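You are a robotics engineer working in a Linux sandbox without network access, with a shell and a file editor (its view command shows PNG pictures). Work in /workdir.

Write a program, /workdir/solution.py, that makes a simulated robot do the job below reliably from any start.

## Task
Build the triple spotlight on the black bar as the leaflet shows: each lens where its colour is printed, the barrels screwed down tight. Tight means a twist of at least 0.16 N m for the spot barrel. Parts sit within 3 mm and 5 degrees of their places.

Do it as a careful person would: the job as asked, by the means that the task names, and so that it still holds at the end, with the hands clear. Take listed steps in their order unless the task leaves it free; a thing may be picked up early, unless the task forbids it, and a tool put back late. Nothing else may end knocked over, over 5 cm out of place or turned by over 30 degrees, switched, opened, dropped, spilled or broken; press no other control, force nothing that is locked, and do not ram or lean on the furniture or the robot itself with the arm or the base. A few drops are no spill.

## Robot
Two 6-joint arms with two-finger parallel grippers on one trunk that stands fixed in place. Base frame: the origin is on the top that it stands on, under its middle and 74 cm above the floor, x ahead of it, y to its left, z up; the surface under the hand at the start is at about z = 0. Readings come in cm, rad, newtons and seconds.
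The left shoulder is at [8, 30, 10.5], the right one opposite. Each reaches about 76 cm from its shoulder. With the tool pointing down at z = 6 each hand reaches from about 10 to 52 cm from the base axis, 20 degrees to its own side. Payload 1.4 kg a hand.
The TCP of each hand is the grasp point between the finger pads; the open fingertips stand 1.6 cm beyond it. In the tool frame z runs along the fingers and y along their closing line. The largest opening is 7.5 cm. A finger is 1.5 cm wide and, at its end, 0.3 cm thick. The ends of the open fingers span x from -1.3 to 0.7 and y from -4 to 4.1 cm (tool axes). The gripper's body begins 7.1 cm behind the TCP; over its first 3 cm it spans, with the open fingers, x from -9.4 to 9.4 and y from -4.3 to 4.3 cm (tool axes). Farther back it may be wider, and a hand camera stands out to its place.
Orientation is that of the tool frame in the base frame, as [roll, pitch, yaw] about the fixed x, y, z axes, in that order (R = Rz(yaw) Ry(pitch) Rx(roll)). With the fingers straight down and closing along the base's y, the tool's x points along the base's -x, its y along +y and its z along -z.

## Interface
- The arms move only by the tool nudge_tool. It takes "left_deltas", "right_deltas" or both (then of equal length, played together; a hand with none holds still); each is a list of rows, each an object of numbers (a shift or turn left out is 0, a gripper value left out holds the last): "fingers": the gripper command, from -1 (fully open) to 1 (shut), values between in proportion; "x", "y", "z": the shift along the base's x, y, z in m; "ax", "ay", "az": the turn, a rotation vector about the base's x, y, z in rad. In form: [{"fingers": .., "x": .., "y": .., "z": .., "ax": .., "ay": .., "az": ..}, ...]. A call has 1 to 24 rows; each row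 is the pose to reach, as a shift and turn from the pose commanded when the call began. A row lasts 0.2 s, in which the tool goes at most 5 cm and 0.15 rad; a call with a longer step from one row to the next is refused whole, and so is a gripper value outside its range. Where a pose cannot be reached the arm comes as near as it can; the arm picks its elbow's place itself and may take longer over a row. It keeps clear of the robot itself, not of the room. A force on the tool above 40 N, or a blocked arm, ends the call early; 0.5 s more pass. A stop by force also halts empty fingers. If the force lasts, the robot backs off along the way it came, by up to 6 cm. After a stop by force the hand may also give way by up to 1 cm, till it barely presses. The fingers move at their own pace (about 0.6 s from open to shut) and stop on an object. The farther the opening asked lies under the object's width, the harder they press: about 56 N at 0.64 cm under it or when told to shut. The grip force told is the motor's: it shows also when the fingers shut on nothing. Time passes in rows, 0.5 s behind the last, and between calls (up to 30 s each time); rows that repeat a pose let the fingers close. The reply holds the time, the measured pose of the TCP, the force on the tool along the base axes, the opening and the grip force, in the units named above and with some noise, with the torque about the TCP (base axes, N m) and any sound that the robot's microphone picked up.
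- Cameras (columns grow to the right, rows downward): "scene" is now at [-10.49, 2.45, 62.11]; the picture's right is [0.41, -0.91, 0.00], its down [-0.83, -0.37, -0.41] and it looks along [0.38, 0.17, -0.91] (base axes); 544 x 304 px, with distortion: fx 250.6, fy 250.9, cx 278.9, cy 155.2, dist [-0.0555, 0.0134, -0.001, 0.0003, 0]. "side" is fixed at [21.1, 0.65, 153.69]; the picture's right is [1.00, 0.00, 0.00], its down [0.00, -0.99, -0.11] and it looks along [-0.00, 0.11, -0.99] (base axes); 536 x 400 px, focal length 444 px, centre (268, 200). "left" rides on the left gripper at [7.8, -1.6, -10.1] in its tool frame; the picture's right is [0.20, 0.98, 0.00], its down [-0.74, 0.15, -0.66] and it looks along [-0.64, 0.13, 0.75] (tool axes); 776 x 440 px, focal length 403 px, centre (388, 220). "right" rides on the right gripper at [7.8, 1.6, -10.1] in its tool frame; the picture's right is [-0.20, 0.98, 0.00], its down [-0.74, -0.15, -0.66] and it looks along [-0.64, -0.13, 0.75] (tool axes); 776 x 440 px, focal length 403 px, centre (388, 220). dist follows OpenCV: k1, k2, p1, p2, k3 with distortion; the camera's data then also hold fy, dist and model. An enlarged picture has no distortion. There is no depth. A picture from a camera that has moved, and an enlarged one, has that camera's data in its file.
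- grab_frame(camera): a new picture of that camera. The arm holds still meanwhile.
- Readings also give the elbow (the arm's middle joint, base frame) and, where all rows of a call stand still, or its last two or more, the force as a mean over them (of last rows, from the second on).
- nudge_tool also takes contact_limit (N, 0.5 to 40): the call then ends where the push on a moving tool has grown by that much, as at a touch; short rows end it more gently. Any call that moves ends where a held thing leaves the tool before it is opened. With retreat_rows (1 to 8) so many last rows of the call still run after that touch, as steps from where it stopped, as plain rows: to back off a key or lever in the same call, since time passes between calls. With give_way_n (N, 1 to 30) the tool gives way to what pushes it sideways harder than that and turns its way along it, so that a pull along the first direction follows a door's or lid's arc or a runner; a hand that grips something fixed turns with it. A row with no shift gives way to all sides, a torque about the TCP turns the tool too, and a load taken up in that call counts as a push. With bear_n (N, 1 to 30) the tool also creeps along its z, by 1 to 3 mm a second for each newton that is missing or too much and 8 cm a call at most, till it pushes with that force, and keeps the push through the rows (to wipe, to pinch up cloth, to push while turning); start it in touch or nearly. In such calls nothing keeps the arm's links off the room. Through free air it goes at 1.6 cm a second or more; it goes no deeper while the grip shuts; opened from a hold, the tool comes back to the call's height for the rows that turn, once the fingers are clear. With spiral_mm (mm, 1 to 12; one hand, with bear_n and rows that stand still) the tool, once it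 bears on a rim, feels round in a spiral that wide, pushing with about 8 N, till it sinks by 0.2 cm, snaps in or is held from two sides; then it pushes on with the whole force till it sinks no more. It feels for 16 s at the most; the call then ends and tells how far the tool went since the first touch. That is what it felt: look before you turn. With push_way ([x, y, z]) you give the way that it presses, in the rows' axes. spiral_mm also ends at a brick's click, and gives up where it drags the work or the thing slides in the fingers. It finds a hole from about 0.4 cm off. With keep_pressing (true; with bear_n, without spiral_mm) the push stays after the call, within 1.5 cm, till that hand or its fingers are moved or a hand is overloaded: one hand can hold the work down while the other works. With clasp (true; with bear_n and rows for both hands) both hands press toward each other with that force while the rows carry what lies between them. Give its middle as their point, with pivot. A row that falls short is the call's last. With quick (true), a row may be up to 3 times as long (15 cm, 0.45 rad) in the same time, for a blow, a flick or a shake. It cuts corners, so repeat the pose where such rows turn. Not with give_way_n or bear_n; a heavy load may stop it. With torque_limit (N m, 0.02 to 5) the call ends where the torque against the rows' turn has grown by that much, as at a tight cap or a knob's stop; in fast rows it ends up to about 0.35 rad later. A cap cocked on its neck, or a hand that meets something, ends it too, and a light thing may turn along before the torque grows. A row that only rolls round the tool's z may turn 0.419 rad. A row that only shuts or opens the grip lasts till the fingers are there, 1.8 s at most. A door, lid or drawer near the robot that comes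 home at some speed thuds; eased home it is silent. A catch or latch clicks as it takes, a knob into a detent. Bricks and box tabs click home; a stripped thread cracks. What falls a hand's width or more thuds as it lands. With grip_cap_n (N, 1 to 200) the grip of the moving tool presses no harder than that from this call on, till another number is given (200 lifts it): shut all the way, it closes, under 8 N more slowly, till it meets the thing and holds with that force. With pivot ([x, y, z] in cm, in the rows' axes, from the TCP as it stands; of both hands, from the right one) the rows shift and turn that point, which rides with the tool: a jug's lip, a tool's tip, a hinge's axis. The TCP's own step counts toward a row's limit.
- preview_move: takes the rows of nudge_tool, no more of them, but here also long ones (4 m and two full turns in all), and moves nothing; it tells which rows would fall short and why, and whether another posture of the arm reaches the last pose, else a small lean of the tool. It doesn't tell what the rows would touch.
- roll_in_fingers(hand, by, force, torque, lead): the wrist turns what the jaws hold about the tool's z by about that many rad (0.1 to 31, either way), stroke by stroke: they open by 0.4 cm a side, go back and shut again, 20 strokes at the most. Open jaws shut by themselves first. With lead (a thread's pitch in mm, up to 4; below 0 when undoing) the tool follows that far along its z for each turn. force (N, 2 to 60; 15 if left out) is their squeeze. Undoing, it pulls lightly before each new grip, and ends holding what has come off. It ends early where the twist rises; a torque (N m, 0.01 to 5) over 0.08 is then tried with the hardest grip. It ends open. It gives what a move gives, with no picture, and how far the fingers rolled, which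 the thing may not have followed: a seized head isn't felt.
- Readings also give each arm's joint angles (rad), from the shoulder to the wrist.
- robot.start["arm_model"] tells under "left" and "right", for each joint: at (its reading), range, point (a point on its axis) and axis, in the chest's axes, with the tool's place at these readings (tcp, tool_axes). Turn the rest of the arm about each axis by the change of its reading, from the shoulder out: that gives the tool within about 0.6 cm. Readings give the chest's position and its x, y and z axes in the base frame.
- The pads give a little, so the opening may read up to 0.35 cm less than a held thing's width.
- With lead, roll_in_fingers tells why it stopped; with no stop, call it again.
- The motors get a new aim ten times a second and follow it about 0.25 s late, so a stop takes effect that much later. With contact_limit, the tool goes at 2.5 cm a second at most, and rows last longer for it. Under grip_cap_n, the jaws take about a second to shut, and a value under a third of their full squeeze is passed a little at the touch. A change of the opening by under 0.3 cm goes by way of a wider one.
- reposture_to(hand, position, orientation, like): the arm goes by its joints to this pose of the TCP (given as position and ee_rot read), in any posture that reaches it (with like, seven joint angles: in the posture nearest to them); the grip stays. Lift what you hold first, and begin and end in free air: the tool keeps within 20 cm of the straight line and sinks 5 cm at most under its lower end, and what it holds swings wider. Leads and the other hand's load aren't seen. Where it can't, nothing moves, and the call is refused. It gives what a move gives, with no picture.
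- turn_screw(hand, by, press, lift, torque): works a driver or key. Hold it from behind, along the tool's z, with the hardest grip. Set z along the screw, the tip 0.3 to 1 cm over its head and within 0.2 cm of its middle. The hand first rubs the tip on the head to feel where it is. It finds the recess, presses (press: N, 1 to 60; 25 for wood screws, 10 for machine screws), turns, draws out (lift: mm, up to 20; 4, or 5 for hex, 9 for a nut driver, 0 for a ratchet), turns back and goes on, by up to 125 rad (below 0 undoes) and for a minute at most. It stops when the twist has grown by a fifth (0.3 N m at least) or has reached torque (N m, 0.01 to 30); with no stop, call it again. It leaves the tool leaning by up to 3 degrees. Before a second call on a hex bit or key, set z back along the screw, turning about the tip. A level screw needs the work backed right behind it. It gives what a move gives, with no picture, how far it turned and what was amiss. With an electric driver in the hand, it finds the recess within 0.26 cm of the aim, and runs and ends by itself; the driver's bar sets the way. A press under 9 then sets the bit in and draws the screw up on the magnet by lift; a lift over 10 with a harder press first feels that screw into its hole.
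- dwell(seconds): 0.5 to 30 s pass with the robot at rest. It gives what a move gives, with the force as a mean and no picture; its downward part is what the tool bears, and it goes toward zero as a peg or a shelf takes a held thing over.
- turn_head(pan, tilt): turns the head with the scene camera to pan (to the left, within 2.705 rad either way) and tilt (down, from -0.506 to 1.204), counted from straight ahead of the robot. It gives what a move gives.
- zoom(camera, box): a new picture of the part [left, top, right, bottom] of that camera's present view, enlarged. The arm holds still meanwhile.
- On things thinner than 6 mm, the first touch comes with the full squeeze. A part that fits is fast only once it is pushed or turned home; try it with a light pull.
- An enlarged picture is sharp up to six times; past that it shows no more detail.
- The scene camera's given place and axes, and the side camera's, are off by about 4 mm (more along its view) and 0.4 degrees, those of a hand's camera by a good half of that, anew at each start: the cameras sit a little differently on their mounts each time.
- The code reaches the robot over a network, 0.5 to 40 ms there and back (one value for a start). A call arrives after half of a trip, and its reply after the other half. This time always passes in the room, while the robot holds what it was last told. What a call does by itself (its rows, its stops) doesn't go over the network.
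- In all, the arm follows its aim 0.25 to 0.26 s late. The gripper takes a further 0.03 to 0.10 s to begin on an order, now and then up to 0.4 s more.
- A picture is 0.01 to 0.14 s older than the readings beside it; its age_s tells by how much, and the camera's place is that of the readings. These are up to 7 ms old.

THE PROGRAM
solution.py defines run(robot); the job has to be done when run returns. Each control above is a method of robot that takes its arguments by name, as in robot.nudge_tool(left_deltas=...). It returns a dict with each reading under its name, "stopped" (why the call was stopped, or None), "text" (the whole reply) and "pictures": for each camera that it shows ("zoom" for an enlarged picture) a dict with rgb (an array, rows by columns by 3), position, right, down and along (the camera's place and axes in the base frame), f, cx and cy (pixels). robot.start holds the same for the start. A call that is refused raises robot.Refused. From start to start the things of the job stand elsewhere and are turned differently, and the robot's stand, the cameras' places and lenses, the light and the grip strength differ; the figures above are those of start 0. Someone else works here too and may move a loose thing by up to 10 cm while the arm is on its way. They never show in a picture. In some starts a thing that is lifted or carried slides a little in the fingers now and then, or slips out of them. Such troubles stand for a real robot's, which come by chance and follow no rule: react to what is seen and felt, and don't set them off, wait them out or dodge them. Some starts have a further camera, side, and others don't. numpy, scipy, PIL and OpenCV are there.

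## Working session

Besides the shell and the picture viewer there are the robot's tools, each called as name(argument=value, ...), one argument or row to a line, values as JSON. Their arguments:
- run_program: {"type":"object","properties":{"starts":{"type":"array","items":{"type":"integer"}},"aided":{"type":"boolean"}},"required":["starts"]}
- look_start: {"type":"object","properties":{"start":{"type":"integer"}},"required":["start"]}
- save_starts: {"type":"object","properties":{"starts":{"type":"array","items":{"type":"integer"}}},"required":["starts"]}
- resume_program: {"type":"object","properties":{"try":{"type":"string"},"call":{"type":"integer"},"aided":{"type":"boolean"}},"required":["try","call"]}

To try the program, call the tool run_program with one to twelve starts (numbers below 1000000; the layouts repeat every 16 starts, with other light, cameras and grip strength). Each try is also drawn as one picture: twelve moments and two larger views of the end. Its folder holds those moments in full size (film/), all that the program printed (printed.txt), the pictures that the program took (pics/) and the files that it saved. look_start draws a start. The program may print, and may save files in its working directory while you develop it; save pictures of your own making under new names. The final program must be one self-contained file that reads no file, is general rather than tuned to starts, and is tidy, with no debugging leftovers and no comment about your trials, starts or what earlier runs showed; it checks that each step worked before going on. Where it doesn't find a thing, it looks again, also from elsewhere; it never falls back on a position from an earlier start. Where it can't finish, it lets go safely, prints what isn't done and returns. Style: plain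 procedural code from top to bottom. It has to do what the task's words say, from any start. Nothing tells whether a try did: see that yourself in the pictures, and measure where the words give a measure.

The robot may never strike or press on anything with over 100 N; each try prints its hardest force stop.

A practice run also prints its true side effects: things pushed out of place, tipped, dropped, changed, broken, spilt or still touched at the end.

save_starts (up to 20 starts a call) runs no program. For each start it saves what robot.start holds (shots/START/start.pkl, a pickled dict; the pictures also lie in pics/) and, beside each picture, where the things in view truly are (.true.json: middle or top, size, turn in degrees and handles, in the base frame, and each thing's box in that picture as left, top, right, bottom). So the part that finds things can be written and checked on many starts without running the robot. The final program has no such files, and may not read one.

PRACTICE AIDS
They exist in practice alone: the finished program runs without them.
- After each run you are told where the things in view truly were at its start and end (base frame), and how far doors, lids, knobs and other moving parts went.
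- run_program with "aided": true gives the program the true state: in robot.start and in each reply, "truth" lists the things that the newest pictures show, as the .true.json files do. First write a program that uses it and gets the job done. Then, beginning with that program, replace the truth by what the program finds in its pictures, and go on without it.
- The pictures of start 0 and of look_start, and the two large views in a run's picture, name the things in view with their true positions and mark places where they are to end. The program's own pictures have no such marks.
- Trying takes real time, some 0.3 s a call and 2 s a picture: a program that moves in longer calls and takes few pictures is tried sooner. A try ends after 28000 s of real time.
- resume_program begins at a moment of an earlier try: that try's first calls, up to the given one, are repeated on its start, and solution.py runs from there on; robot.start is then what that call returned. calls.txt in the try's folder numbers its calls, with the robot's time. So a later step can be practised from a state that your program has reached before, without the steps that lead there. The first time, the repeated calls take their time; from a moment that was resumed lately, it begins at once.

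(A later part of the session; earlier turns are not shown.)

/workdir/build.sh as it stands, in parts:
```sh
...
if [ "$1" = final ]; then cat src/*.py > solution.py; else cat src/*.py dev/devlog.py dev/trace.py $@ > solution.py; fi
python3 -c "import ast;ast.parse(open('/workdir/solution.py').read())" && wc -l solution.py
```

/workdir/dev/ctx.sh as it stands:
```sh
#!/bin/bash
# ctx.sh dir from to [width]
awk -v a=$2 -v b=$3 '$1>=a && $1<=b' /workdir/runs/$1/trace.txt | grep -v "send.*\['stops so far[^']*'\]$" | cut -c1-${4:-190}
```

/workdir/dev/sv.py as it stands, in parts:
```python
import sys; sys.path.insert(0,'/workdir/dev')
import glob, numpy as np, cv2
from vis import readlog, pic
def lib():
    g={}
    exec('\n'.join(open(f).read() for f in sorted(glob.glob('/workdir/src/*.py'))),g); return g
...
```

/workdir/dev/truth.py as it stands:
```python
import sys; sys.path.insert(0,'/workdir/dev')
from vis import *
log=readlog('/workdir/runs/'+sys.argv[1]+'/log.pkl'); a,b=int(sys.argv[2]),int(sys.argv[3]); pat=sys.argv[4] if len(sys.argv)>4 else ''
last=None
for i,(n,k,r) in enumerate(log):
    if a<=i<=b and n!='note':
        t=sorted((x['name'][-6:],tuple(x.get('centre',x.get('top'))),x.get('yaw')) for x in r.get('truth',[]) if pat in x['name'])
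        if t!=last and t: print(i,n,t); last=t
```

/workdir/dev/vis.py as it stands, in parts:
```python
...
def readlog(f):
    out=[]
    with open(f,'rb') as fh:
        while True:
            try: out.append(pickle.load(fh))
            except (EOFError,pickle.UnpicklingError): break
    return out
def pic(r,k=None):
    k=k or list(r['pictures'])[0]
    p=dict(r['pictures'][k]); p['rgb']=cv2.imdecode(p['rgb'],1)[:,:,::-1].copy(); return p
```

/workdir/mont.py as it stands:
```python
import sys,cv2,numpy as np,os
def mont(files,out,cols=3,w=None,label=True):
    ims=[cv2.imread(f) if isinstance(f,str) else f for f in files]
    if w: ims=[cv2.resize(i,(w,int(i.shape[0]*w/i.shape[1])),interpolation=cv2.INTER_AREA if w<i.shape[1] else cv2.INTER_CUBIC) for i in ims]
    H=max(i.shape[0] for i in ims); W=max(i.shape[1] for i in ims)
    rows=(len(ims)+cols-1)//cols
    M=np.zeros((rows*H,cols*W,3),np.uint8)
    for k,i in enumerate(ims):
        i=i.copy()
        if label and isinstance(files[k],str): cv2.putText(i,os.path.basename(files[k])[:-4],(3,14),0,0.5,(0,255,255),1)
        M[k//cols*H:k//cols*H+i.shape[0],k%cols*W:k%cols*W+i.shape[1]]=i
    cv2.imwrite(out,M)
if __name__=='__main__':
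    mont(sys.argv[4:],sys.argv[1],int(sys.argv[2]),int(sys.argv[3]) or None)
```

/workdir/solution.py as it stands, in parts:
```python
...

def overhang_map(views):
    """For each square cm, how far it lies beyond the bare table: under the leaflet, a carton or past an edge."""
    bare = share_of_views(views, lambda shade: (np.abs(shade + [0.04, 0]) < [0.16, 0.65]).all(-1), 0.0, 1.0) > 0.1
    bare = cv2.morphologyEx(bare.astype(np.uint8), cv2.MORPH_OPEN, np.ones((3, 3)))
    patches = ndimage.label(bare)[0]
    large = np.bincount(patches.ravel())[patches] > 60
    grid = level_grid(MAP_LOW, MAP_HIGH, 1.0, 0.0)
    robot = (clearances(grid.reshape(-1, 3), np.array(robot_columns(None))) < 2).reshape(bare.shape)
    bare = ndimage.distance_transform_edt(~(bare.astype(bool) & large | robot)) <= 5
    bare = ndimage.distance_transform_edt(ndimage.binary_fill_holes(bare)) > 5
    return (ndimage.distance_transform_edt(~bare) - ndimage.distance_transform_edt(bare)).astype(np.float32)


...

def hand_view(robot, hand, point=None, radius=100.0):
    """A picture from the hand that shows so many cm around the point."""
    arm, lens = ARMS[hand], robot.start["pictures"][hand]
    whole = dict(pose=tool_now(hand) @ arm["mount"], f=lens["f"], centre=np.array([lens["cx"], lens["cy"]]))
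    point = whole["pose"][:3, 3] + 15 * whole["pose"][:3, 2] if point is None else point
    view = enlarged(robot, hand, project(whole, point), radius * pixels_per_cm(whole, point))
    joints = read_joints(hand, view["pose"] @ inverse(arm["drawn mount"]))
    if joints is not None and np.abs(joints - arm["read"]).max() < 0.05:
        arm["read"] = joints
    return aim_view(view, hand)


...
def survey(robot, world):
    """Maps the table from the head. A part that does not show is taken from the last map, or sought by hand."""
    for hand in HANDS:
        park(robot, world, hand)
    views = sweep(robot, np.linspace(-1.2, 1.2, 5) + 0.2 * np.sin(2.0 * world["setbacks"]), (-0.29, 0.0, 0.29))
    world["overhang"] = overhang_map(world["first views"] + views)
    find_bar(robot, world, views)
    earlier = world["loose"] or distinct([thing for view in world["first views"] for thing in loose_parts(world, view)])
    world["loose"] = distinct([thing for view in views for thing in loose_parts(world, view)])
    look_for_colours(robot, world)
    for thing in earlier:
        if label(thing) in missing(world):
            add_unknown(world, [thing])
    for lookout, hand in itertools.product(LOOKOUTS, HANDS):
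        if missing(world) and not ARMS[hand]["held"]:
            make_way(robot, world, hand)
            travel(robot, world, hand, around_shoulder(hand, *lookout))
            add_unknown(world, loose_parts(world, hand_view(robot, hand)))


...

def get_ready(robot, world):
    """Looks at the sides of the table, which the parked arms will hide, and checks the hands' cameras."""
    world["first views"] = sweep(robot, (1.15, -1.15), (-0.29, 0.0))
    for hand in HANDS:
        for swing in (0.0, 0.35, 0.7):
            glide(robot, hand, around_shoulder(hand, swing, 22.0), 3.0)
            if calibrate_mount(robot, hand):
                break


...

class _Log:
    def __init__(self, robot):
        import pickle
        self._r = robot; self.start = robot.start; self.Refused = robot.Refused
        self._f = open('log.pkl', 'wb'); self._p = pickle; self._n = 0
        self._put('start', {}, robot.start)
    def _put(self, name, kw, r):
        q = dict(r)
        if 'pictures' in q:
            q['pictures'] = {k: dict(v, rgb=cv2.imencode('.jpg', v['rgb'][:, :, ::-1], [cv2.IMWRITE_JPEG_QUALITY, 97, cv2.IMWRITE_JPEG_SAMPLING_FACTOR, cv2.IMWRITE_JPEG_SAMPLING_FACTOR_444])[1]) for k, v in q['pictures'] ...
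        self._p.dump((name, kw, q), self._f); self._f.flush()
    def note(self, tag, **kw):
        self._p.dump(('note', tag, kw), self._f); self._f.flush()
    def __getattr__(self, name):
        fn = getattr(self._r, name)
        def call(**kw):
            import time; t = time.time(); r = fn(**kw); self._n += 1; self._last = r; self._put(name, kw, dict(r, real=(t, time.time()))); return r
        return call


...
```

```bash
cd /workdir; cat > dev/replay.py <<'E'
"""Replays a logged run through its own solution.py and dumps the state at each hand picture."""
import sys, os, copy, pickle, time, inspect as insp
sys.path.insert(0,'/workdir/dev')
import numpy as np, cv2
cv2.setNumThreads(1)
from vis import readlog
d=sys.argv[1].rstrip('/'); log=[e for e in readlog(d+'/log.pkl') if e[0]!='note']
src=open(d+'/solution.py').read(); src=src[:src.index('class _Log:')]
g={}; exec(compile(src,'old','exec'),g)
class End(BaseException): pass
class Fake:
    class Refused(Exception): pass
    def __init__(s): s.n=0; s.start=s.reply(0); s.bad=0
    def reply(s,i):
        r=dict(log[i][2]); 
        if 'pictures' in r:
            r['pictures']={k:dict(v,rgb=cv2.imread('%s/pics/%03d_%s.png'%(d,i,k))[:,:,::-1].copy()) for k,v in r['pictures'].items()}
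        return r
    def __getattr__(s,name):
        def call(**kw):
            s.n+=1
            if s.n>=len(log): raise End()
            if log[s.n][0]!=name: print('diverged at',s.n,name,log[s.n][0]); raise End()
            if name=='zoom' and kw['box']!=log[s.n][1]['box']: s.bad+=1
            return s.reply(s.n)
        return call
R=Fake(); W={}; out=[]
gr=g['get_ready']
def get_ready(robot,world): W['w']=world; gr(robot,world)
g['get_ready']=get_ready
hv=g['hand_view']
def hand_view(robot,hand,*a):
    v=hv(robot,hand,*a); f=sys._getframe(1); loc=f.f_locals
    w={k:x for k,x in W['w'].items() if k not in('first views','overhang')}
    out.append(copy.deepcopy(dict(n=R.n,hand=hand,fn=f.f_code.co_name,caller=f.f_back.f_code.co_name,view={k:x for k,x in v.items() if k!='rgb'},arms=g['ARMS'],world=w,
        args={k:loc[k] for k in('seat','reach','kind','local','thing','spread') if k in loc},truth=log[R.n][2].get('truth',[]))))
    return v
g['hand_view']=hand_view
t=time.time()
try: g['run'](R)
except End: pass
except Exception as e: print('exception',repr(e))
pickle.dump(out,open(d+'/views.pkl','wb')); print(d,'calls',R.n,'of',len(log),'box mismatches',R.bad,'views',len(out),'cpu',round(time.time()-t))
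E
export OMP_NUM_THREADS=1 OPENBLAS_NUM_THREADS=1; (timeout 500 python3 dev/replay.py runs/022_start58 & timeout 500 python3 dev/replay.py runs/022_start62; wait) 2>&1 | tail -30
```

```text
[ WARN:0@0.873] global loadsave.cpp:275 findDecoder imread_('runs/022_start58/pics/008_zoom.png'): can't open/read file: check file path/integrity
exception TypeError("'NoneType' object is not subscriptable")
runs/022_start58 calls 8 of 656 box mismatches 0 views 0 cpu 0
[ WARN:0@1.007] global loadsave.cpp:275 findDecoder imread_('runs/022_start62/pics/008_zoom.png'): can't open/read file: check file path/integrity
exception TypeError("'NoneType' object is not subscriptable")
runs/022_start62 calls 8 of 385 box mismatches 0 views 0 cpu 0
```

```bash
cd /workdir/runs/022_start58; ls pics | grep png | sort -n | head -30 | tr '\n' ' '; echo; head -24 calls.txt; python3 -c "
import sys; sys.path.insert(0,'/workdir/dev')
from vis import *
log=readlog('log.pkl')
print([(i,n,list(r.get('pictures',{}))) for i,(n,k,r) in enumerate(log[:24])])"; ls pics | grep png | wc -l; grep -c "zoom\|grab" calls.txt
```

```text
000_left.png 000_right.png 000_scene.png 000_side.png 002_zoom.png 003_zoom.png 005_zoom.png 006_zoom.png 009_zoom.png 011_zoom.png 021_zoom.png 022_zoom.png 023_zoom.png 026_zoom.png 027_zoom.png 028_zoom.png 030_zoom.png 031_zoom.png 032_zoom.png 034_zoom.png 035_zoom.png 036_zoom.png 039_zoom.png 040_zoom.png 041_zoom.png 043_scene.png 044_zoom.png 047_zoom.png 051_zoom.png 052_zoom.png 
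1 1.9 s turn_head
2 1.9 s zoom
3 1.9 s zoom
4 4.4 s turn_head
5 4.4 s zoom
6 4.5 s zoom
7 6.4 s nudge_tool
8 6.4 s zoom
9 8.4 s nudge_tool
10 8.4 s zoom
11 9.4 s nudge_tool
12 10.6 s nudge_tool
13 11.5 s nudge_tool
14 12.6 s nudge_tool
15 16.5 s nudge_tool
16 20.5 s nudge_tool
17 21.5 s turn_head
18 21.5 s zoom
19 21.5 s zoom
20 21.5 s zoom
21 22.9 s turn_head
22 22.9 s zoom
23 23.0 s zoom
24 23.0 s zoom
[(0, 'start', ['scene', 'right', 'left', 'side']), (1, 'turn_head', []), (2, 'zoom', ['zoom']), (3, 'zoom', ['zoom']), (4, 'turn_head', []), (5, 'zoom', ['zoom']), (6, 'zoom', ['zoom']), (7, 'nudge_tool', []), (8, 'zoom', ['zoom']), (9, 'nudge_tool', []), (10, 'zoom', ['zoom']), (11, 'nudge_tool', []), (12, 'nudge_tool', []), (13, 'nudge_tool', []), (14, 'nudge_tool', []), (15, 'nudge_tool', []), (16, 'nudge_tool', []), (17, 'turn_head', []), (18, 'zoom', ['zoom']), (19, 'zoom', ['zoom']), (20, 'zoom', ['zoom']), (21, 'turn_head', []), (22, 'zoom', ['zoom']), (23, 'zoom', ['zoom'])]
336
332
```

```bash
cd /workdir; python3 - <<'E'
s=open('dev/replay.py').read()
s=s.replace("class End(BaseException)","""import glob
pics=sorted([f for f in glob.glob(d+'/pics/*.png') if not os.path.basename(f).startswith('000_')],key=lambda f:int(os.path.basename(f).split('_')[0]))
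PIC={i:f for i,f in zip([i for i,e in enumerate(log) if i and e[2].get('pictures')],pics)}
class End(BaseException)""")
s=s.replace("cv2.imread('%s/pics/%03d_%s.png'%(d,i,k))","cv2.imread(PIC[i] if i else '%s/pics/000_%s.png'%(d,k))")
s=s.replace("dict(n=R.n,hand=hand,","dict(n=R.n,png=os.path.abspath(PIC[R.n]),hand=hand,")
open('dev/replay.py','w').write(s)
E
export OMP_NUM_THREADS=1 OPENBLAS_NUM_THREADS=1; (timeout 500 python3 dev/replay.py runs/022_start58 & timeout 500 python3 dev/replay.py runs/022_start62; wait) 2>&1 | tail -30
```

```text
Looking again, as a led is no longer where it was.
Looking again, as a led is no longer where it was.
Looking again, as a led is no longer where it was.
Looking again, as a led is no longer where it was.
Looking again, as a led is no longer where it was.
Looking again, as a led is no longer where it was.
Not done: led at seat 1, led at seat 3, cup at seat 1, cup at seat 2, cup at seat 3, lens at seat 1, lens at seat 2, lens at seat 3, barrel at seat 1, barrel at seat 2, barrel at seat 3, tightening at seat 1, tightening at seat 2, tightening at seat 3
runs/022_start62 calls 384 of 385 box mismatches 0 views 81 cpu 89
Looking again, as the bar is no longer where it was.
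Looking again, as the fingers missed a led.
Looking again, as the left arm was stopped: stopped in row 12 (left hand): the force on the tool passed its limit at 41 N (the readings are from after the stop) (hand on the robot's body); the commanded pose is now the measured one.
Looking again, as the left arm was stopped: stopped in row 12 (left hand): the force on the tool passed its limit at 41 N (the readings are from after the stop) (hand on the robot's body); the commanded pose is now the measured one.
Looking again, as the left arm was stopped: stopped in row 12 (left hand): the force on the tool passed its limit at 40 N (the readings are from after the stop) (hand on the robot's body); the commanded pose is now the measured one.
Looking again, as the fingers missed a led.
Looking again, as the fingers missed a led.
Looking again, as the fingers missed a led.
Looking again, as the fingers missed a led.
Looking again, as the fingers missed a led.
Looking again, as the fingers missed a led.
Not done: led at seat 2, cup at seat 1, cup at seat 2, cup at seat 3, lens at seat 1, lens at seat 2, lens at seat 3, barrel at seat 1, barrel at seat 2, barrel at seat 3, tightening at seat 1, tightening at seat 2, tightening at seat 3
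runs/022_start58 calls 655 of 656 box mismatches 0 views 141 cpu 110
```

```bash
cd /workdir; export OMP_NUM_THREADS=1 OPENBLAS_NUM_THREADS=1; nohup sh -c 'for s in 49 50 51 52 53 54 57 59 61 63; do echo runs/022_start$s; done | xargs -P 2 -n 1 python3 dev/replay.py' > /tmp/replay.log 2>&1 &
cd /workdir; dev/ctx.sh 022_start54 163 174 200; python3 dev/truth.py 022_start54 160 200 "led" | cut -c1-200; dev/ctx.sh 022_start54 365 378 200; python3 dev/truth.py 022_start54 365 400 "cup" | cut -c1-200;  dev/ctx.sh 022_start57 297 310 200; python3 dev/truth.py 022_start57 297 330 "led" | cut -c1-200
```

```text
 164   sight_loose True [led 0.91,led 0.91] change [-3.2  4.1  0.   0.   0.   0.3] bias [  1.4   0.9  -0.9 -10.8]
 165   send right {} F [0.7, 1.7, 1.3] M [-0.05, 0.05, 0.03]  ["right hand out of reach, approached as far as the arm can: row 4 (row 4: the arm would meet the robot's body; short by 0.4 cm and 0.017 
 166   sight_loose True [led 0.92,led 0.92] change [ 0.2 -0.   0.  -0.   0.  -0. ] bias [  1.4   0.9  -0.9 -11.1]
 167   send right {} F [0.6, -1.4, 0.8] M [-0.02, 0.04, 0.02]  ["right hand out of reach, approached as far as the arm can: row 6 (row 6: the arm would meet the robot's body; short by 0.4 cm and 0.0 r
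 168   sight_loose True [led 0.94,led 0.94] change [ 0.1  0.1  0.   0.  -0.   0.1] bias [  1.5   0.9  -0.9 -11.2]
 169   send right {} F [0.6, 0.3, 1.6] M [-0.05, 0.03, 0.03]  ["right hand out of reach, approached as far as the arm can: row 5 (row 5: the arm would meet the robot's body; short by 0.3 cm and 0.0 ra
 170   sight_loose True [led 0.91,led 0.91] change [-0.  0. -0. -0.  0. -0.] bias [  1.5   0.9  -0.9 -11.3]
 171   send right {} F [1.2, 0.2, 1.2] M [-0.05, 0.03, 0.04]  ["right hand out of reach, approached as far as the arm can: row 5 (row 5: the arm would meet the robot's body; short by 0.4 cm and 0.017 
 172   sight_loose True [led 0.93,led 0.93] change [-0.2 -0.3 -0.   0.  -0.  -0. ] bias [  1.5   0.9  -0.9 -11.3]
 173   grip False 0.0
 173   !! pick_up the fingers missed a led []
 173  withdraw 
160 nudge_tool [('module', (14.3, 15.2, 0.6), 17.0), ('module', (31.5, -16.5, 5.8), 90.0), ('module', (42.4, 1.0, 0.6), 0.0)]
177 nudge_tool [('module', (14.4, 14.9, 0.6), 17.0), ('module', (31.5, -16.5, 5.8), 90.0), ('module', (42.4, 1.0, 0.6), 0.0)]
 366   sight_loose True [cup 0.92,cup 0.92] change [ 1.5 -1.4  0.  -0.  -0.  -0.1] bias [ 0.3 -2.8 -0.5 -0.7]
 366  approach True
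 366  pick_up 
 367   send left {} F [0.2, -0.2, 1.1] M [0.01, 0.02, -0.02]  ["left hand out of reach, approached as far as the arm can: row 5 (row 5: the arm would meet the robot's body; short by 0.4 cm and 0.035 r
 368   sight_loose True [cup 0.99,cup 0.98] change [-0.8  0.5  0.   0.   0.   0. ] bias [ 0.1 -2.3 -0.5 -0.5]
 369   send left {} F [0.6, 0.7, 1.1] M [-0.04, 0.04, -0.02]  ["left hand out of reach, approached as far as the arm can: row 1 (row 1: the arm would meet the robot's body; short by 2.1 cm and 0.052 r
 370   sight_loose True [cup 0.98,cup 0.98] change [ 0. -0.  0. -0. -0. -0.] bias [ 0.1 -2.3 -0.5 -0.4]
 371   send left {} F [0.3, 0.7, 1.6] M [-0.05, 0.02, -0.05]  ["left hand out of reach, approached as far as the arm can: row 1 (row 1: the arm would meet the robot's body; short by 2.1 cm and 0.052 r
 372   sight_loose True [cup 0.98,cup 0.99] change [-0.1 -0.1  0.   0.   0.   0. ] bias [ 0.1 -2.3 -0.5 -0.5]
 373   send left {} F [0.5, 0.4, 1.6] M [0.0, 0.04, -0.01]  ["left hand out of reach, approached as far as the arm can: row 1 (row 1: the arm would meet the robot's body; short by 2.1 cm and 0.052 rad
 374   sight_loose True [cup 0.98,cup 0.98] change [ 0. -0.  0. -0. -0. -0.] bias [ 0.  -2.3 -0.5 -0.4]
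 375   send left {} F [-0.1, 0.9, 2.1] M [-0.04, 0.05, -0.02]  ["left hand out of reach, approached as far as the arm can: row 1 (row 1: the arm would meet the robot's body; short by 2.2 cm and 0.052 
 376   sight_loose True [cup 0.98,cup 0.98] change [ 0.1  0.  -0.  -0.   0.  -0. ] bias [ 0.1 -2.3 -0.5 -0.5]
 377   grip False 0.0
 377   !! pick_up the fingers missed a cup []
 377  withdraw 
365 zoom [('or cup', (16.6, 27.6, 1.2), -133.0), ('or cup', (27.8, 17.8, 1.2), -165.0), ('or cup', (31.4, 3.6, 7.1), 86.0)]
 298   sight_loose True [led 0.88,led 0.88] change [ 0.3 -0.5  0.  -0.   0.   2.3] bias [-0.6 -1.2  1.1  1.1]
 298  approach True
 298  pick_up 
 300   sight_loose True [led 0.87,led 0.86] change [ 0.6 -0.1  0.   0.  -0.   0. ] bias [-0.7 -1.2  1.1  2. ]
 302   sight_loose True [led 0.86,led 0.86] change [ 0.2  0.2 -0.  -0.   0.   0. ] bias [-0.7 -1.3  1.1  3. ]
 304   sight_loose True [led 0.87,led 0.87] change [-0.4  0.4 -0.  -0.  -0.   0.1] bias [-0.8 -1.4  1.1  4. ]
 306   sight_loose True [led 0.90,led 0.90] change [-0.1  0.7 -0.  -0.  -0.  -0. ] bias [-0.7 -1.6  1.1  4.3]
 308   sight_loose True [led 0.89,led 0.89] change [-0.1  0.5  0.   0.   0.  -0. ] bias [-0.7 -1.7  1.1  4.7]
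 309    send left {'grip_cap_n': 25} F [-2.5, -1.8, 4.3] M [0.14, -0.75, -0.15] stopped in row 1 (left hand): the force on the tool passed its limit at 40 N (the readings are from after the stop); the
 309   grip False 5.04
 309   !! pick_up the fingers missed a led []
 309  withdraw 
297 zoom [('module', (33.2, 16.2, 5.8), -90.0), ('module', (33.3, 6.2, 5.8), 90.0), ('module', (51.2, 41.2, 0.6), -107.0)]
310 nudge_tool [('module', (33.2, 16.2, 5.8), -90.0), ('module', (33.3, 6.2, 5.8), 90.0), ('module', (51.8, 42.2, 0.6), -104.0)]
```

```bash
cd /workdir; dev/ctx.sh 022_start58 228 330 220; python3 dev/truth.py 022_start58 228 330 "led" | cut -c1-200; dev/ctx.sh 022_start62 195 245 220;  python3 dev/truth.py 022_start62 150 245 "led" | cut -c1-200
```

```text
 230   sight_loose True [led 0.91,led 0.91] change [-3.1 -3.   0.  -0.   0.  -0.7] bias [-0.4  4.1 -0.9 -3.6]
 230  approach True
 230  pick_up 
 232   sight_loose True [led 0.91,led 0.90] change [-0.9 -0.3 -0.   0.  -0.   0.4] bias [-0.5  3.7 -0.9 -3. ]
 233   send left {} F [-0.5, -1.5, 2.8] M [-0.08, 0.15, -0.01]  ["left hand out of reach, approached as far as the arm can: row 7 (row 7: the arm would meet the robot's body; short by 0.4 cm and 0.0 rad)"]
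 234   sight_loose True [led 0.91,led 0.91] change [-0.3 -0.2  0.  -0.   0.   0. ] bias [-0.5  3.7 -0.9 -3.1]
 235   send left {} F [0.9, -0.4, 1.6] M [-0.14, 0.17, 0.03]  ["left hand out of reach, approached as far as the arm can: row 8 (row 8: the arm would meet the robot's body; short by 0.4 cm and 0.0 rad)"]
 236   sight_loose True [led 0.88,led 0.88] change [-0.1 -0.2 -0.  -0.  -0.  -0. ] bias [-0.5  3.7 -0.9 -3.2]
 237   send left {} F [1.7, -1.2, 1.9] M [-0.1, 0.14, 0.04]  ["left hand out of reach, approached as far as the arm can: row 8 (row 8: the arm would meet the robot's body; short by 0.5 cm and 0.0 rad)"]
 238   sight_loose True [led 0.88,led 0.88] change [ 0.1 -0.1  0.  -0.  -0.   0. ] bias [-0.5  3.7 -0.9 -3.5]
 239   send left {} F [-0.3, -0.3, 2.0] M [-0.02, 0.07, 0.05]  ["left hand out of reach, approached as far as the arm can: row 6 (row 6: the arm would meet the robot's body; short by 0.4 cm and 0.017 rad)"]
 240   sight_loose True [led 0.90,led 0.90] change [ 0.   0.3  0.   0.  -0.  -0. ] bias [-0.5  3.7 -0.9 -3.7]
 241   grip False 2.59
 241   !! pick_up the fingers missed a led []
 241  withdraw 
 247  survey 
 270  survey [bar 0.82] ['blue', 'white', 'amber'] [321.6 -42.8  -0.    0.    0.   87.4] [('lens', 16, -16), ('barrel', 37, -25), ('barrel', 42, -18), ('barrel', 41, -58), ('lens', 34, -38), ('led', 9, 17), ('cup', 45, -
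 270  approach left ('led', None) at [ 8.9 17. ] seat 1 spot None cost 0.4 tilt 0 head 4.06->9.95  t=350 real=531
 275   sight_loose True [led 0.91,led 0.91] change [-8.5  3.4  0.  -0.  -0.   0.8] bias [ 0.7  4.2  0.  -3.3]
 275  approach False
 275  approach left ('led', None) at [ 8.2 14.8] seat 1 spot None cost 0.4 tilt 0 head 4.06->9.95  t=376 real=547
 278   sight_loose True [led 0.89,led 0.90] change [-0.7 -0.3  0.  -0.   0.  -0.3] bias [ 0.6  4.3 -0.  -4.4]
 278  approach True
 278  pick_up 
 279   send left {} F [0.1, -0.6, 6.2] M [0.11, 0.16, 0.02] stopped in row 12 (left hand): the force on the tool passed its limit at 41 N (the readings are from after the stop) (hand on the robot's body); the commanded p
 279   !! pick_up the left arm was stopped: stopped in row 12 (left hand): the force on the tool passed its limit at 41 N (the readings are from after the stop) (hand on the robot's body); the commanded pose is now the m
 279  withdraw 
 286  survey 
 309  survey [bar 0.82] ['blue', 'white', 'amber'] [321.5 -42.7  -0.    0.    0.   87.4] [('barrel', 42, -18), ('lens', 16, -16), ('barrel', 37, -25), ('lens', 34, -38), ('led', 9, 17), ('cup', 37, 18), ('cup', 45, -3), 
 309  approach left ('led', None) at [ 9.1 17. ] seat 1 spot None cost 0.6 tilt 0.1 head 0.00->5.89  t=402 real=598
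 313   sight_loose True [led 0.93,led 0.93] change [-6.9 -2.3  0.  -0.   0.  -1.7] bias [-1.   3.4  0.  -4.4]
 313  approach False
 313  approach left ('led', None) at [ 8.9 15. ] seat 1 spot None cost 0.4 tilt 0 head 3.93->6.68  t=423 real=612
 317   sight_loose True [led 0.89,led 0.88] change [-1.4  3.7  0.   0.   0.  -0.3] bias [ 1.1  4.5  0.1 -4.3]
 317  approach True
 317  pick_up 
 318   send left {} F [0.4, 0.2, 5.7] M [0.13, 0.17, 0.03] stopped in row 12 (left hand): the force on the tool passed its limit at 41 N (the readings are from after the stop) (hand on the robot's body); the commanded po
 318   !! pick_up the left arm was stopped: stopped in row 12 (left hand): the force on the tool passed its limit at 41 N (the readings are from after the stop) (hand on the robot's body); the commanded pose is now the m
 318  withdraw 
 325  survey 
228 nudge_tool [('module', (9.4, 16.5, 0.6), -68.0), ('module', (12.2, 39.2, 0.6), 126.0), ('module', (31.3, -14.6, 5.8), -93.0)]
 195   measure [led 0.85,bar 0.67] rel [ 0.4 -2.7 14.2  0.1 -0.3 -0.1] inhand [-0.1  0.1  0.2  0.   0.1 -0.1] bar [1.6 1.8] bias [-2.1  3.3  4.8 -1.3]
 197   measure [led 0.85,bar 0.66] rel [ 0.5  0.1 10.3  0.6  0.5 -0.1] inhand [ 0. -0. -0. -0. -0. -0.] bar [-0.6  0.5] bias [-2.   4.1  4.6 -1.4]
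 198   sink_by 0.83 went 0.84 F [-0.2, -0.2, 0.5]
 199   measure [led 0.83,bar 0.69] rel [ 0.7  0.5  3.3  0.5  1.2 -0.3] inhand [ 0.  -0.  -0.  -0.  -0.1  0.1] bar [ 0.2 -0.4] bias [-2.6  4.4  4.3  0.2]
 200   sink_by 0.73 went 0.20 F [0.4, 0.9, 7.0]
 201   measure [led 0.82,bar 0.72] rel [ 0.4  0.5 -0.5  0.4  0.1  0.2] inhand [ 0.  -0.  -0.  -0.1 -0.1  0. ] bar [0.5 0.3] bias [-1.8  3.8  4.7 -1.2]
 205   inspect [bar 0.72,led 0.85,bar 0.73,led 0.86] [ 0.7  0.7 -0.1  0.3 -0.1 -0.2] bias [-2.   3.9  4.5 -3. ]
 205  approach right ('led', None) at [17.5 16.2] seat 0 spot None cost 0.1 tilt 0 head 0.39->6.02  t=340 real=492
 208   sight_loose False [led 0.32,led 0.37] change [-0.  0.  0.  0.  0.  0.] bias [-2.   3.9  4.5 -3. ]
 208   !! approach a led is no longer where it was []
 208  withdraw 
 214  survey 
 238  survey [bar 0.86] ['amber', 'white', 'blue'] [ 303.8 -178.2   -0.     0.     0.    89.6] [('barrel', 7, -15), ('barrel', 54, -36), ('lens', 48, -46), ('barrel', 45, -55), ('lens', 27, -42), ('led', 18, 16), ('led',
 238  approach right ('led', None) at [10.8  3.2] seat 2 spot None cost 0.5 tilt 0 head 1.05->7.20  t=363 real=547
 242   sight_loose False [led 0.10,led 0.13] change [-0.  0.  0.  0.  0.  0.] bias [0. 0. 0. 0.]
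 242   !! approach a led is no longer where it was []
 242  withdraw 
150 zoom [('module', (10.5, 3.7, 0.6), 29.0), ('module', (16.9, 16.6, 0.6), 58.0), ('module', (24.7, 9.0, 0.6), -97.0)]
191 nudge_tool [('module', (10.5, 3.7, 0.6), 29.0), ('module', (16.9, 16.6, 0.6), 58.0), ('module', (24.8, 9.1, 3.0), -97.0)]
192 nudge_tool [('module', (10.5, 3.7, 0.6), 29.0), ('module', (16.9, 16.6, 0.6), 58.0), ('module', (30.1, -17.7, 9.9), -89.0)]
194 nudge_tool [('module', (10.5, 3.7, 0.6), 29.0), ('module', (16.9, 16.6, 0.6), 58.0), ('module', (29.9, -17.0, 7.2), -90.0)]
196 nudge_tool [('module', (10.5, 3.7, 0.6), 29.0), ('module', (16.9, 16.6, 0.6), 58.0), ('module', (29.6, -17.0, 6.9), -90.0)]
198 nudge_tool [('module', (10.5, 3.7, 0.6), 29.0), ('module', (16.9, 16.6, 0.6), 58.0), ('module', (29.7, -17.0, 6.0), -90.0)]
200 nudge_tool [('module', (10.5, 3.7, 0.6), 29.0), ('module', (16.9, 16.6, 0.6), 58.0), ('module', (29.6, -17.0, 5.8), -90.0)]
```

```bash
cd /workdir/runs; python3 ../mont.py /tmp/m.png 3 600 022_start57/o0300.jpg 022_start57/o0308.jpg 022_start62/o0208.jpg 022_start62/o0242.jpg 022_start59/o0569.jpg 022_start58/o0240.jpg; python3 -c "
import sys; sys.path.insert(0,'/workdir/dev')
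from vis import *
log=readlog('022_start57/log.pkl')
for i in range(299,312):
    n,k,r=log[i]
    if n=='nudge_tool': print(i,r['left_position'],r['left_ee_rot'],r['left_force'],r['left_wrist_torque'],r['left_grip_width'])
"; grep -h "approach.*led.*51" 022_start57/trace.txt;  grep -h "approach.*amber" 022_start59/trace.txt; grep "approach.*led" 022_start62/trace.txt
```

```text
299 [51.44, 41.3, 4.34] [3.136, 0.187, 2.458] [-1.1, -1.7, 8.6] [0.15, -0.51, 0.02] 6.16
301 [51.58, 41.32, 4.03] [3.112, 0.197, 2.466] [-4.0, -2.2, 16.1] [0.29, -1.24, 0.02] 6.11
303 [53.09, 41.61, 2.7] [3.093, 0.23, 2.449] [-5.1, -1.4, 17.0] [0.18, -1.41, 0.0] 6.14
305 [52.41, 41.53, 2.33] [3.112, 0.218, 2.459] [-7.0, -1.9, 17.7] [0.13, -1.6, -0.03] 6.14
307 [52.15, 41.47, 2.19] [3.121, 0.21, 2.464] [-8.2, -1.7, 20.1] [0.16, -1.98, 0.0] 6.14
309 [52.45, 41.59, 2.35] [3.11, 0.218, 2.461] [-2.5, -1.8, 4.3] [0.14, -0.75, -0.15] 5.04
310 [52.45, 41.58, 2.39] [3.109, 0.218, 2.461] [1.6, -0.2, 2.7] [-0.01, 0.01, -0.01] 2.39
311 [52.44, 41.5, 2.39] [3.112, 0.22, 2.457] [0.8, 1.3, 0.4] [-0.05, -0.07, 0.0] 6.19
 291  approach left ('led', None) at [51.8 42. ] seat 0 spot None cost 0.8 tilt 0.2 head 0.26->6.02  t=517 real=671
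 295  approach left ('led', None) at [51.3 41. ] seat 0 spot None cost 0.9 tilt 0.2 head 5.63->5.89  t=525 real=681
 566  approach right ('lens', 'amber') at [  0.5 -19.3] seat 2 spot None cost 0.2 tilt 0 head 1.05->5.89  t=888 real=1426
 598  approach right ('lens', 'amber') at [  0.5 -19.3] seat 2 spot None cost 0.4 tilt 0 head 1.05->1.18  t=909 real=1467
 631  approach right ('lens', 'amber') at [  0.6 -19.7] seat 2 spot None cost 0.5 tilt 0 head 1.05->7.20  t=944 real=1525
 664  approach right ('lens', 'amber') at [  0.6 -19.7] seat 2 spot None cost 1.0 tilt 0 head 3.01->8.90  t=979 real=1576
 697  approach right ('lens', 'amber') at [  0.5 -19.3] seat 2 spot None cost 0.4 tilt 0 head 3.01->6.68  t=1016 real=1629
 730  approach right ('lens', 'amber') at [  0.5 -19.2] seat 2 spot None cost 0.3 tilt 0 head 1.05->7.20  t=1053 real=1684
 175  approach right ('led', None) at [25.4  8.6] seat 1 spot None cost 0.1 tilt 0 head 0.39->0.52  t=290 real=414
 178  approach right ('led', None) at [23.5 10.8] seat 1 spot None cost 0.1 tilt 0 head 0.39->0.52  t=298 real=425
 205  approach right ('led', None) at [17.5 16.2] seat 0 spot None cost 0.1 tilt 0 head 0.39->6.02  t=340 real=492
 208   !! approach a led is no longer where it was []
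 238  approach right ('led', None) at [10.8  3.2] seat 2 spot None cost 0.5 tilt 0 head 1.05->7.20  t=363 real=547
 242   !! approach a led is no longer where it was []
 271  approach right ('led', None) at [17.5 16.2] seat 2 spot None cost 0.9 tilt 0.1 head 0.13->5.76  t=399 real=596
 275   !! approach a led is no longer where it was []
 304  approach right ('led', None) at [11.1  3.5] seat 2 spot None cost 0.4 tilt 0 head 1.18->7.46  t=438 real=650
 308   !! approach a led is no longer where it was []
 337  approach right ('led', None) at [17.7 16.2] seat 0 spot None cost 0.8 tilt 0 head 6.02->11.78  t=475 real=710
 341   !! approach a led is no longer where it was []
 370  approach right ('led', None) at [11.   3.2] seat 0 spot None cost 0.8 tilt 0 head 1.05->5.24  t=513 real=762
 374   !! approach a led is no longer where it was []
```

View /tmp/m.png

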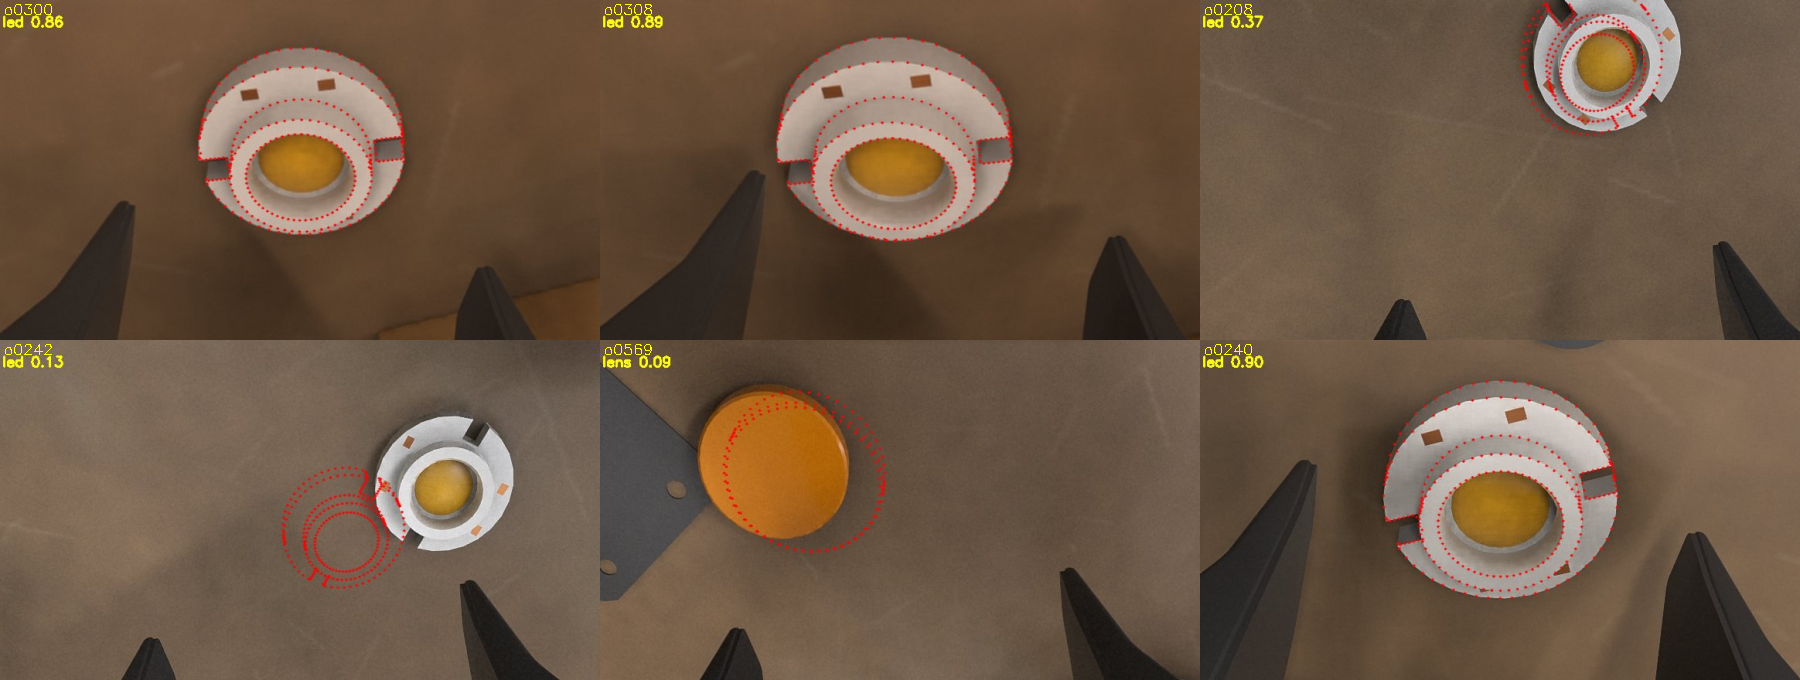

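```bash
cd /workdir/runs; python3 ../mont.py /tmp/m.png 2 900 022_start57/pics/000_side.png 022_start57/pics/000_scene.png; cat /tmp/replay.log | grep runs
```

```text
(no output)
```

View /tmp/m.png

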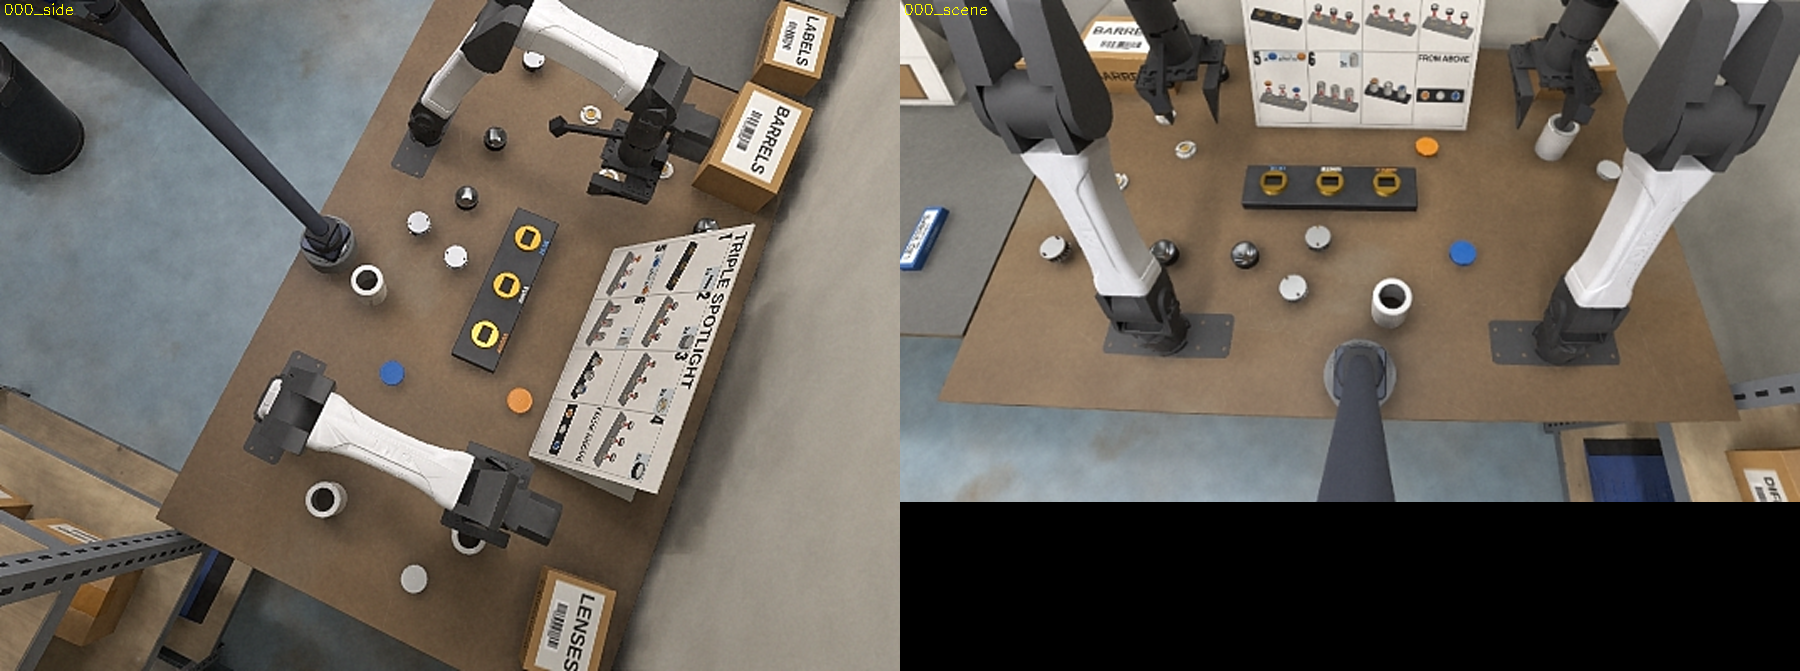

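```bash
cd /workdir; grep -h "slipped" runs/022_*/trace.txt | cut -c1-250; for a in "49 116 126 sink" "50 44 54 sink" "53 112 122 sink" "54 214 224 led"; do set -- $a; echo == $a; python3 - <<E
import sys; sys.path.insert(0,'/workdir/dev')
from vis import *
log=readlog('runs/022_start$1/log.pkl')
for i in range($2,$3):
    n,k,r=log[i]
    if n=='nudge_tool':
        h='left' if 'left_deltas' in k else 'right'
        print(i,len(k[h+'_deltas']),r[h+'_position'],r[h+'_grip_width'],(r['stopped'] or '')[:60],[(t['centre'],t['tilt']) for t in r['truth'] if '$4' in t['name'] and not 5.7<t['centre'][2]<5.9 and not 4.1<t['centre'][2]<4.3])
E
done 2>&1 | cut -c1-230
```

```text
 120   !! mount a sink slipped out of the left hand []
  48   !! pick_up a sink slipped out of the left hand []
 116   !! withdraw a sink slipped out of the left hand []
 219   !! mount a led slipped out of the right hand []
== 49 116 126 sink
116 11 [39.08, 4.21, 3.15] 6.39  [([39.0, 4.7, 1.8], 0)]
118 3 [39.07, 4.23, 2.99] 4.06  [([39.0, 4.8, 1.8], 0)]
119 6 [38.78, 4.51, 5.01] 4.06  [([38.8, 4.9, 3.7], 1)]
120 24 [36.72, 2.24, 15.42] 0.79 stopped in row 16 (left hand): the held thing left the tool; [([49.3, -5.3, 1.8], 0)]
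121 2 [36.71, 2.23, 15.43] 0.01  [([49.3, -5.3, 1.8], 0)]
122 3 [36.72, 2.24, 15.42] 6.19  [([49.3, -5.3, 1.8], 0)]
123 3 [36.94, 2.46, 15.35] 6.19  [([49.3, -5.3, 1.8], 0)]
124 2 [15.59, -46.88, 17.01] 7.5  [([49.3, -5.3, 1.8], 0)]
125 3 [15.46, -46.9, 17.01] 7.5  [([49.3, -5.3, 1.8], 0)]
== 50 44 54 sink
45 11 [25.28, 35.02, 2.94] 6.39  [([25.1, 34.8, 1.8], 0), ([17.9, 34.4, 1.8], 0), ([26.1, 43.4, 1.8], 0)]
47 3 [25.27, 35.01, 2.92] 4.09  [([25.1, 34.9, 1.8], 0), ([17.9, 34.4, 1.8], 0), ([26.1, 43.4, 1.8], 0)]
48 6 [25.29, 34.97, 5.59] 1.15 stopped in row 6 (left hand): the held thing left the tool;  [([25.8, 36.4, 2.0], 36), ([17.9, 34.4, 1.8], 0), ([26.1, 43.4, 1.8], 0)]
49 2 [25.31, 34.97, 5.58] 0.0  [([25.6, 35.1, 1.8], 0), ([17.9, 34.4, 1.8], 0), ([26.1, 43.4, 1.8], 0)]
50 3 [25.31, 34.96, 5.58] 6.23  [([25.6, 35.1, 1.8], 0), ([17.9, 34.4, 1.8], 0), ([26.1, 43.4, 1.8], 0)]
51 11 [25.24, 34.96, 14.44] 6.23  [([25.6, 35.1, 1.8], 0), ([17.9, 34.4, 1.8], 0), ([26.1, 43.4, 1.8], 0)]
52 2 [15.27, -46.4, 16.74] 7.5  [([25.6, 35.1, 1.8], 0), ([17.9, 34.4, 1.8], 0), ([26.1, 43.4, 1.8], 0)]
53 3 [15.24, -46.52, 16.73] 7.5  [([25.6, 35.1, 1.8], 0), ([17.9, 34.4, 1.8], 0), ([26.1, 43.4, 1.8], 0)]
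== 53 112 122 sink
112 2 [30.85, -16.2, 9.96] 4.1  [([31.0, -15.9, 7.8], 1)]
113 9 [30.94, -16.38, 15.0] 4.1  [([31.2, -16.2, 12.8], 5)]
114 2 [15.32, -45.86, 17.09] 6.38  [([31.2, -16.2, 12.8], 5)]
115 3 [15.33, -45.73, 17.14] 6.38  [([31.2, -16.2, 12.9], 5)]
116 24 [17.32, 13.91, 16.31] 1.71 stopped in row 20 (left hand): the held thing left the tool; [([29.6, 5.9, 1.8], 0)]
117 2 [17.3, 13.89, 16.31] 0.0  [([29.6, 5.9, 1.8], 0)]
118 3 [17.29, 13.89, 16.31] 6.19  [([29.6, 5.9, 1.8], 0)]
119 3 [17.29, 14.0, 16.31] 6.19  [([29.6, 5.9, 1.8], 0)]
120 2 [15.35, -45.85, 16.98] 6.38  [([29.6, 5.9, 1.8], 0)]
121 3 [15.71, -46.45, 16.84] 6.38  [([29.6, 5.9, 1.8], 0)]
== 54 214 224 led
215 12 [14.41, 15.2, 2.41] 6.22  [([42.4, 1.0, 0.6], 0), ([14.4, 14.9, 0.6], 0)]
217 3 [14.44, 15.35, 2.24] 3.88  [([42.4, 1.0, 0.6], 0), ([14.4, 15.0, 0.6], 0)]
218 6 [14.39, 14.91, 4.23] 3.88  [([42.4, 1.0, 0.6], 0), ([14.3, 14.7, 2.5], 1)]
219 24 [18.73, 10.27, 14.81] 1.5 stopped in row 12 (right hand): the held thing left the tool [([42.4, 1.0, 0.6], 0), ([14.2, 16.5, 0.6], 0)]
220 2 [15.57, 46.37, 17.64] 6.39  [([42.4, 1.0, 0.6], 0), ([14.2, 16.5, 0.6], 0)]
221 3 [15.61, 46.39, 17.63] 6.39  [([42.4, 1.0, 0.6], 0), ([14.2, 16.5, 0.6], 0)]
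222 2 [18.24, 10.73, 14.85] 0.0  [([42.4, 1.0, 0.6], 0), ([14.2, 16.5, 0.6], 0)]
223 3 [18.23, 10.75, 14.86] 6.22  [([42.4, 1.0, 0.6], 0), ([14.2, 16.5, 0.6], 0)]
```

```bash
cd /workdir; head -30 runs/022_start63/trace.txt | cut -c1-200; cd runs/022_start63; ls o*.jpg | head -12 | tr '\n' ' '; python3 ../../mont.py /tmp/m.png 2 776 $(ls o*.jpg | sed -n 3,6p)
```

```text
   8  calibrate_mount left True [fingers 0.99]
  10  calibrate_mount right True [fingers 0.99]
  10  withdraw 
  16  survey 
  47   !! survey the colours on the bar could not be read [bar 0.89,bar 0.92,bar 0.99,bar 0.99]
  47  withdraw 
  53  survey 
  84   !! survey the colours on the bar could not be read [bar 0.89,bar 0.00,bar 0.98,bar 0.99]
  84  withdraw 
  89  survey 
 117   send left {} F [-1.9, -2.9, -3.0] M [0.07, -0.14, -0.02]  ['left hand out of reach, approached as far as the arm can: row 2 (row 2: joint 4 at its end (1 is at the shoulder); short by 1.0 cm an
 120   send left {} F [2.4, 2.3, 0.6] M [0.14, -0.05, -0.03]  ['left hand out of reach, approached as far as the arm can: row 6 (row 6: joint 4 at its end (1 is at the shoulder); short by 1.5 cm and 0
 122   !! survey the colours on the bar could not be read [bar 0.88,bar 0.31,bar 0.98,bar 1.00]
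 122  withdraw 
 127  survey 
 155   send left {} F [0.2, -0.3, 0.0] M [0.09, -0.1, -0.02]  ['left hand out of reach, approached as far as the arm can: row 2 (row 2: joint 4 at its end (1 is at the shoulder); short by 2.0 cm and 0
 160   !! survey the colours on the bar could not be read [bar 0.89,bar 0.32,bar 0.98,bar 1.00]
 160  withdraw 
 165  survey 
 193   send left {} F [-0.1, -0.8, -0.2] M [0.05, -0.12, -0.04]  ['left hand out of reach, approached as far as the arm can: row 2 (row 2: joint 4 at its end (1 is at the shoulder); short by 1.0 cm an
 198   !! survey the colours on the bar could not be read [bar 0.88,bar 0.34,bar 0.98,bar 0.99]
 198  withdraw 
 203  survey 
 234   !! survey the colours on the bar could not be read [bar 0.88,bar 0.00,bar 0.98,bar 1.00]
 234  withdraw 
 239  withdraw 
 243  end t=283 real=377
o0008.jpg o0010.jpg o0039.jpg o0042.jpg o0045.jpg o0047.jpg o0076.jpg o0079.jpg o0082.jpg o0084.jpg o0112.jpg o0115.jpg 
```

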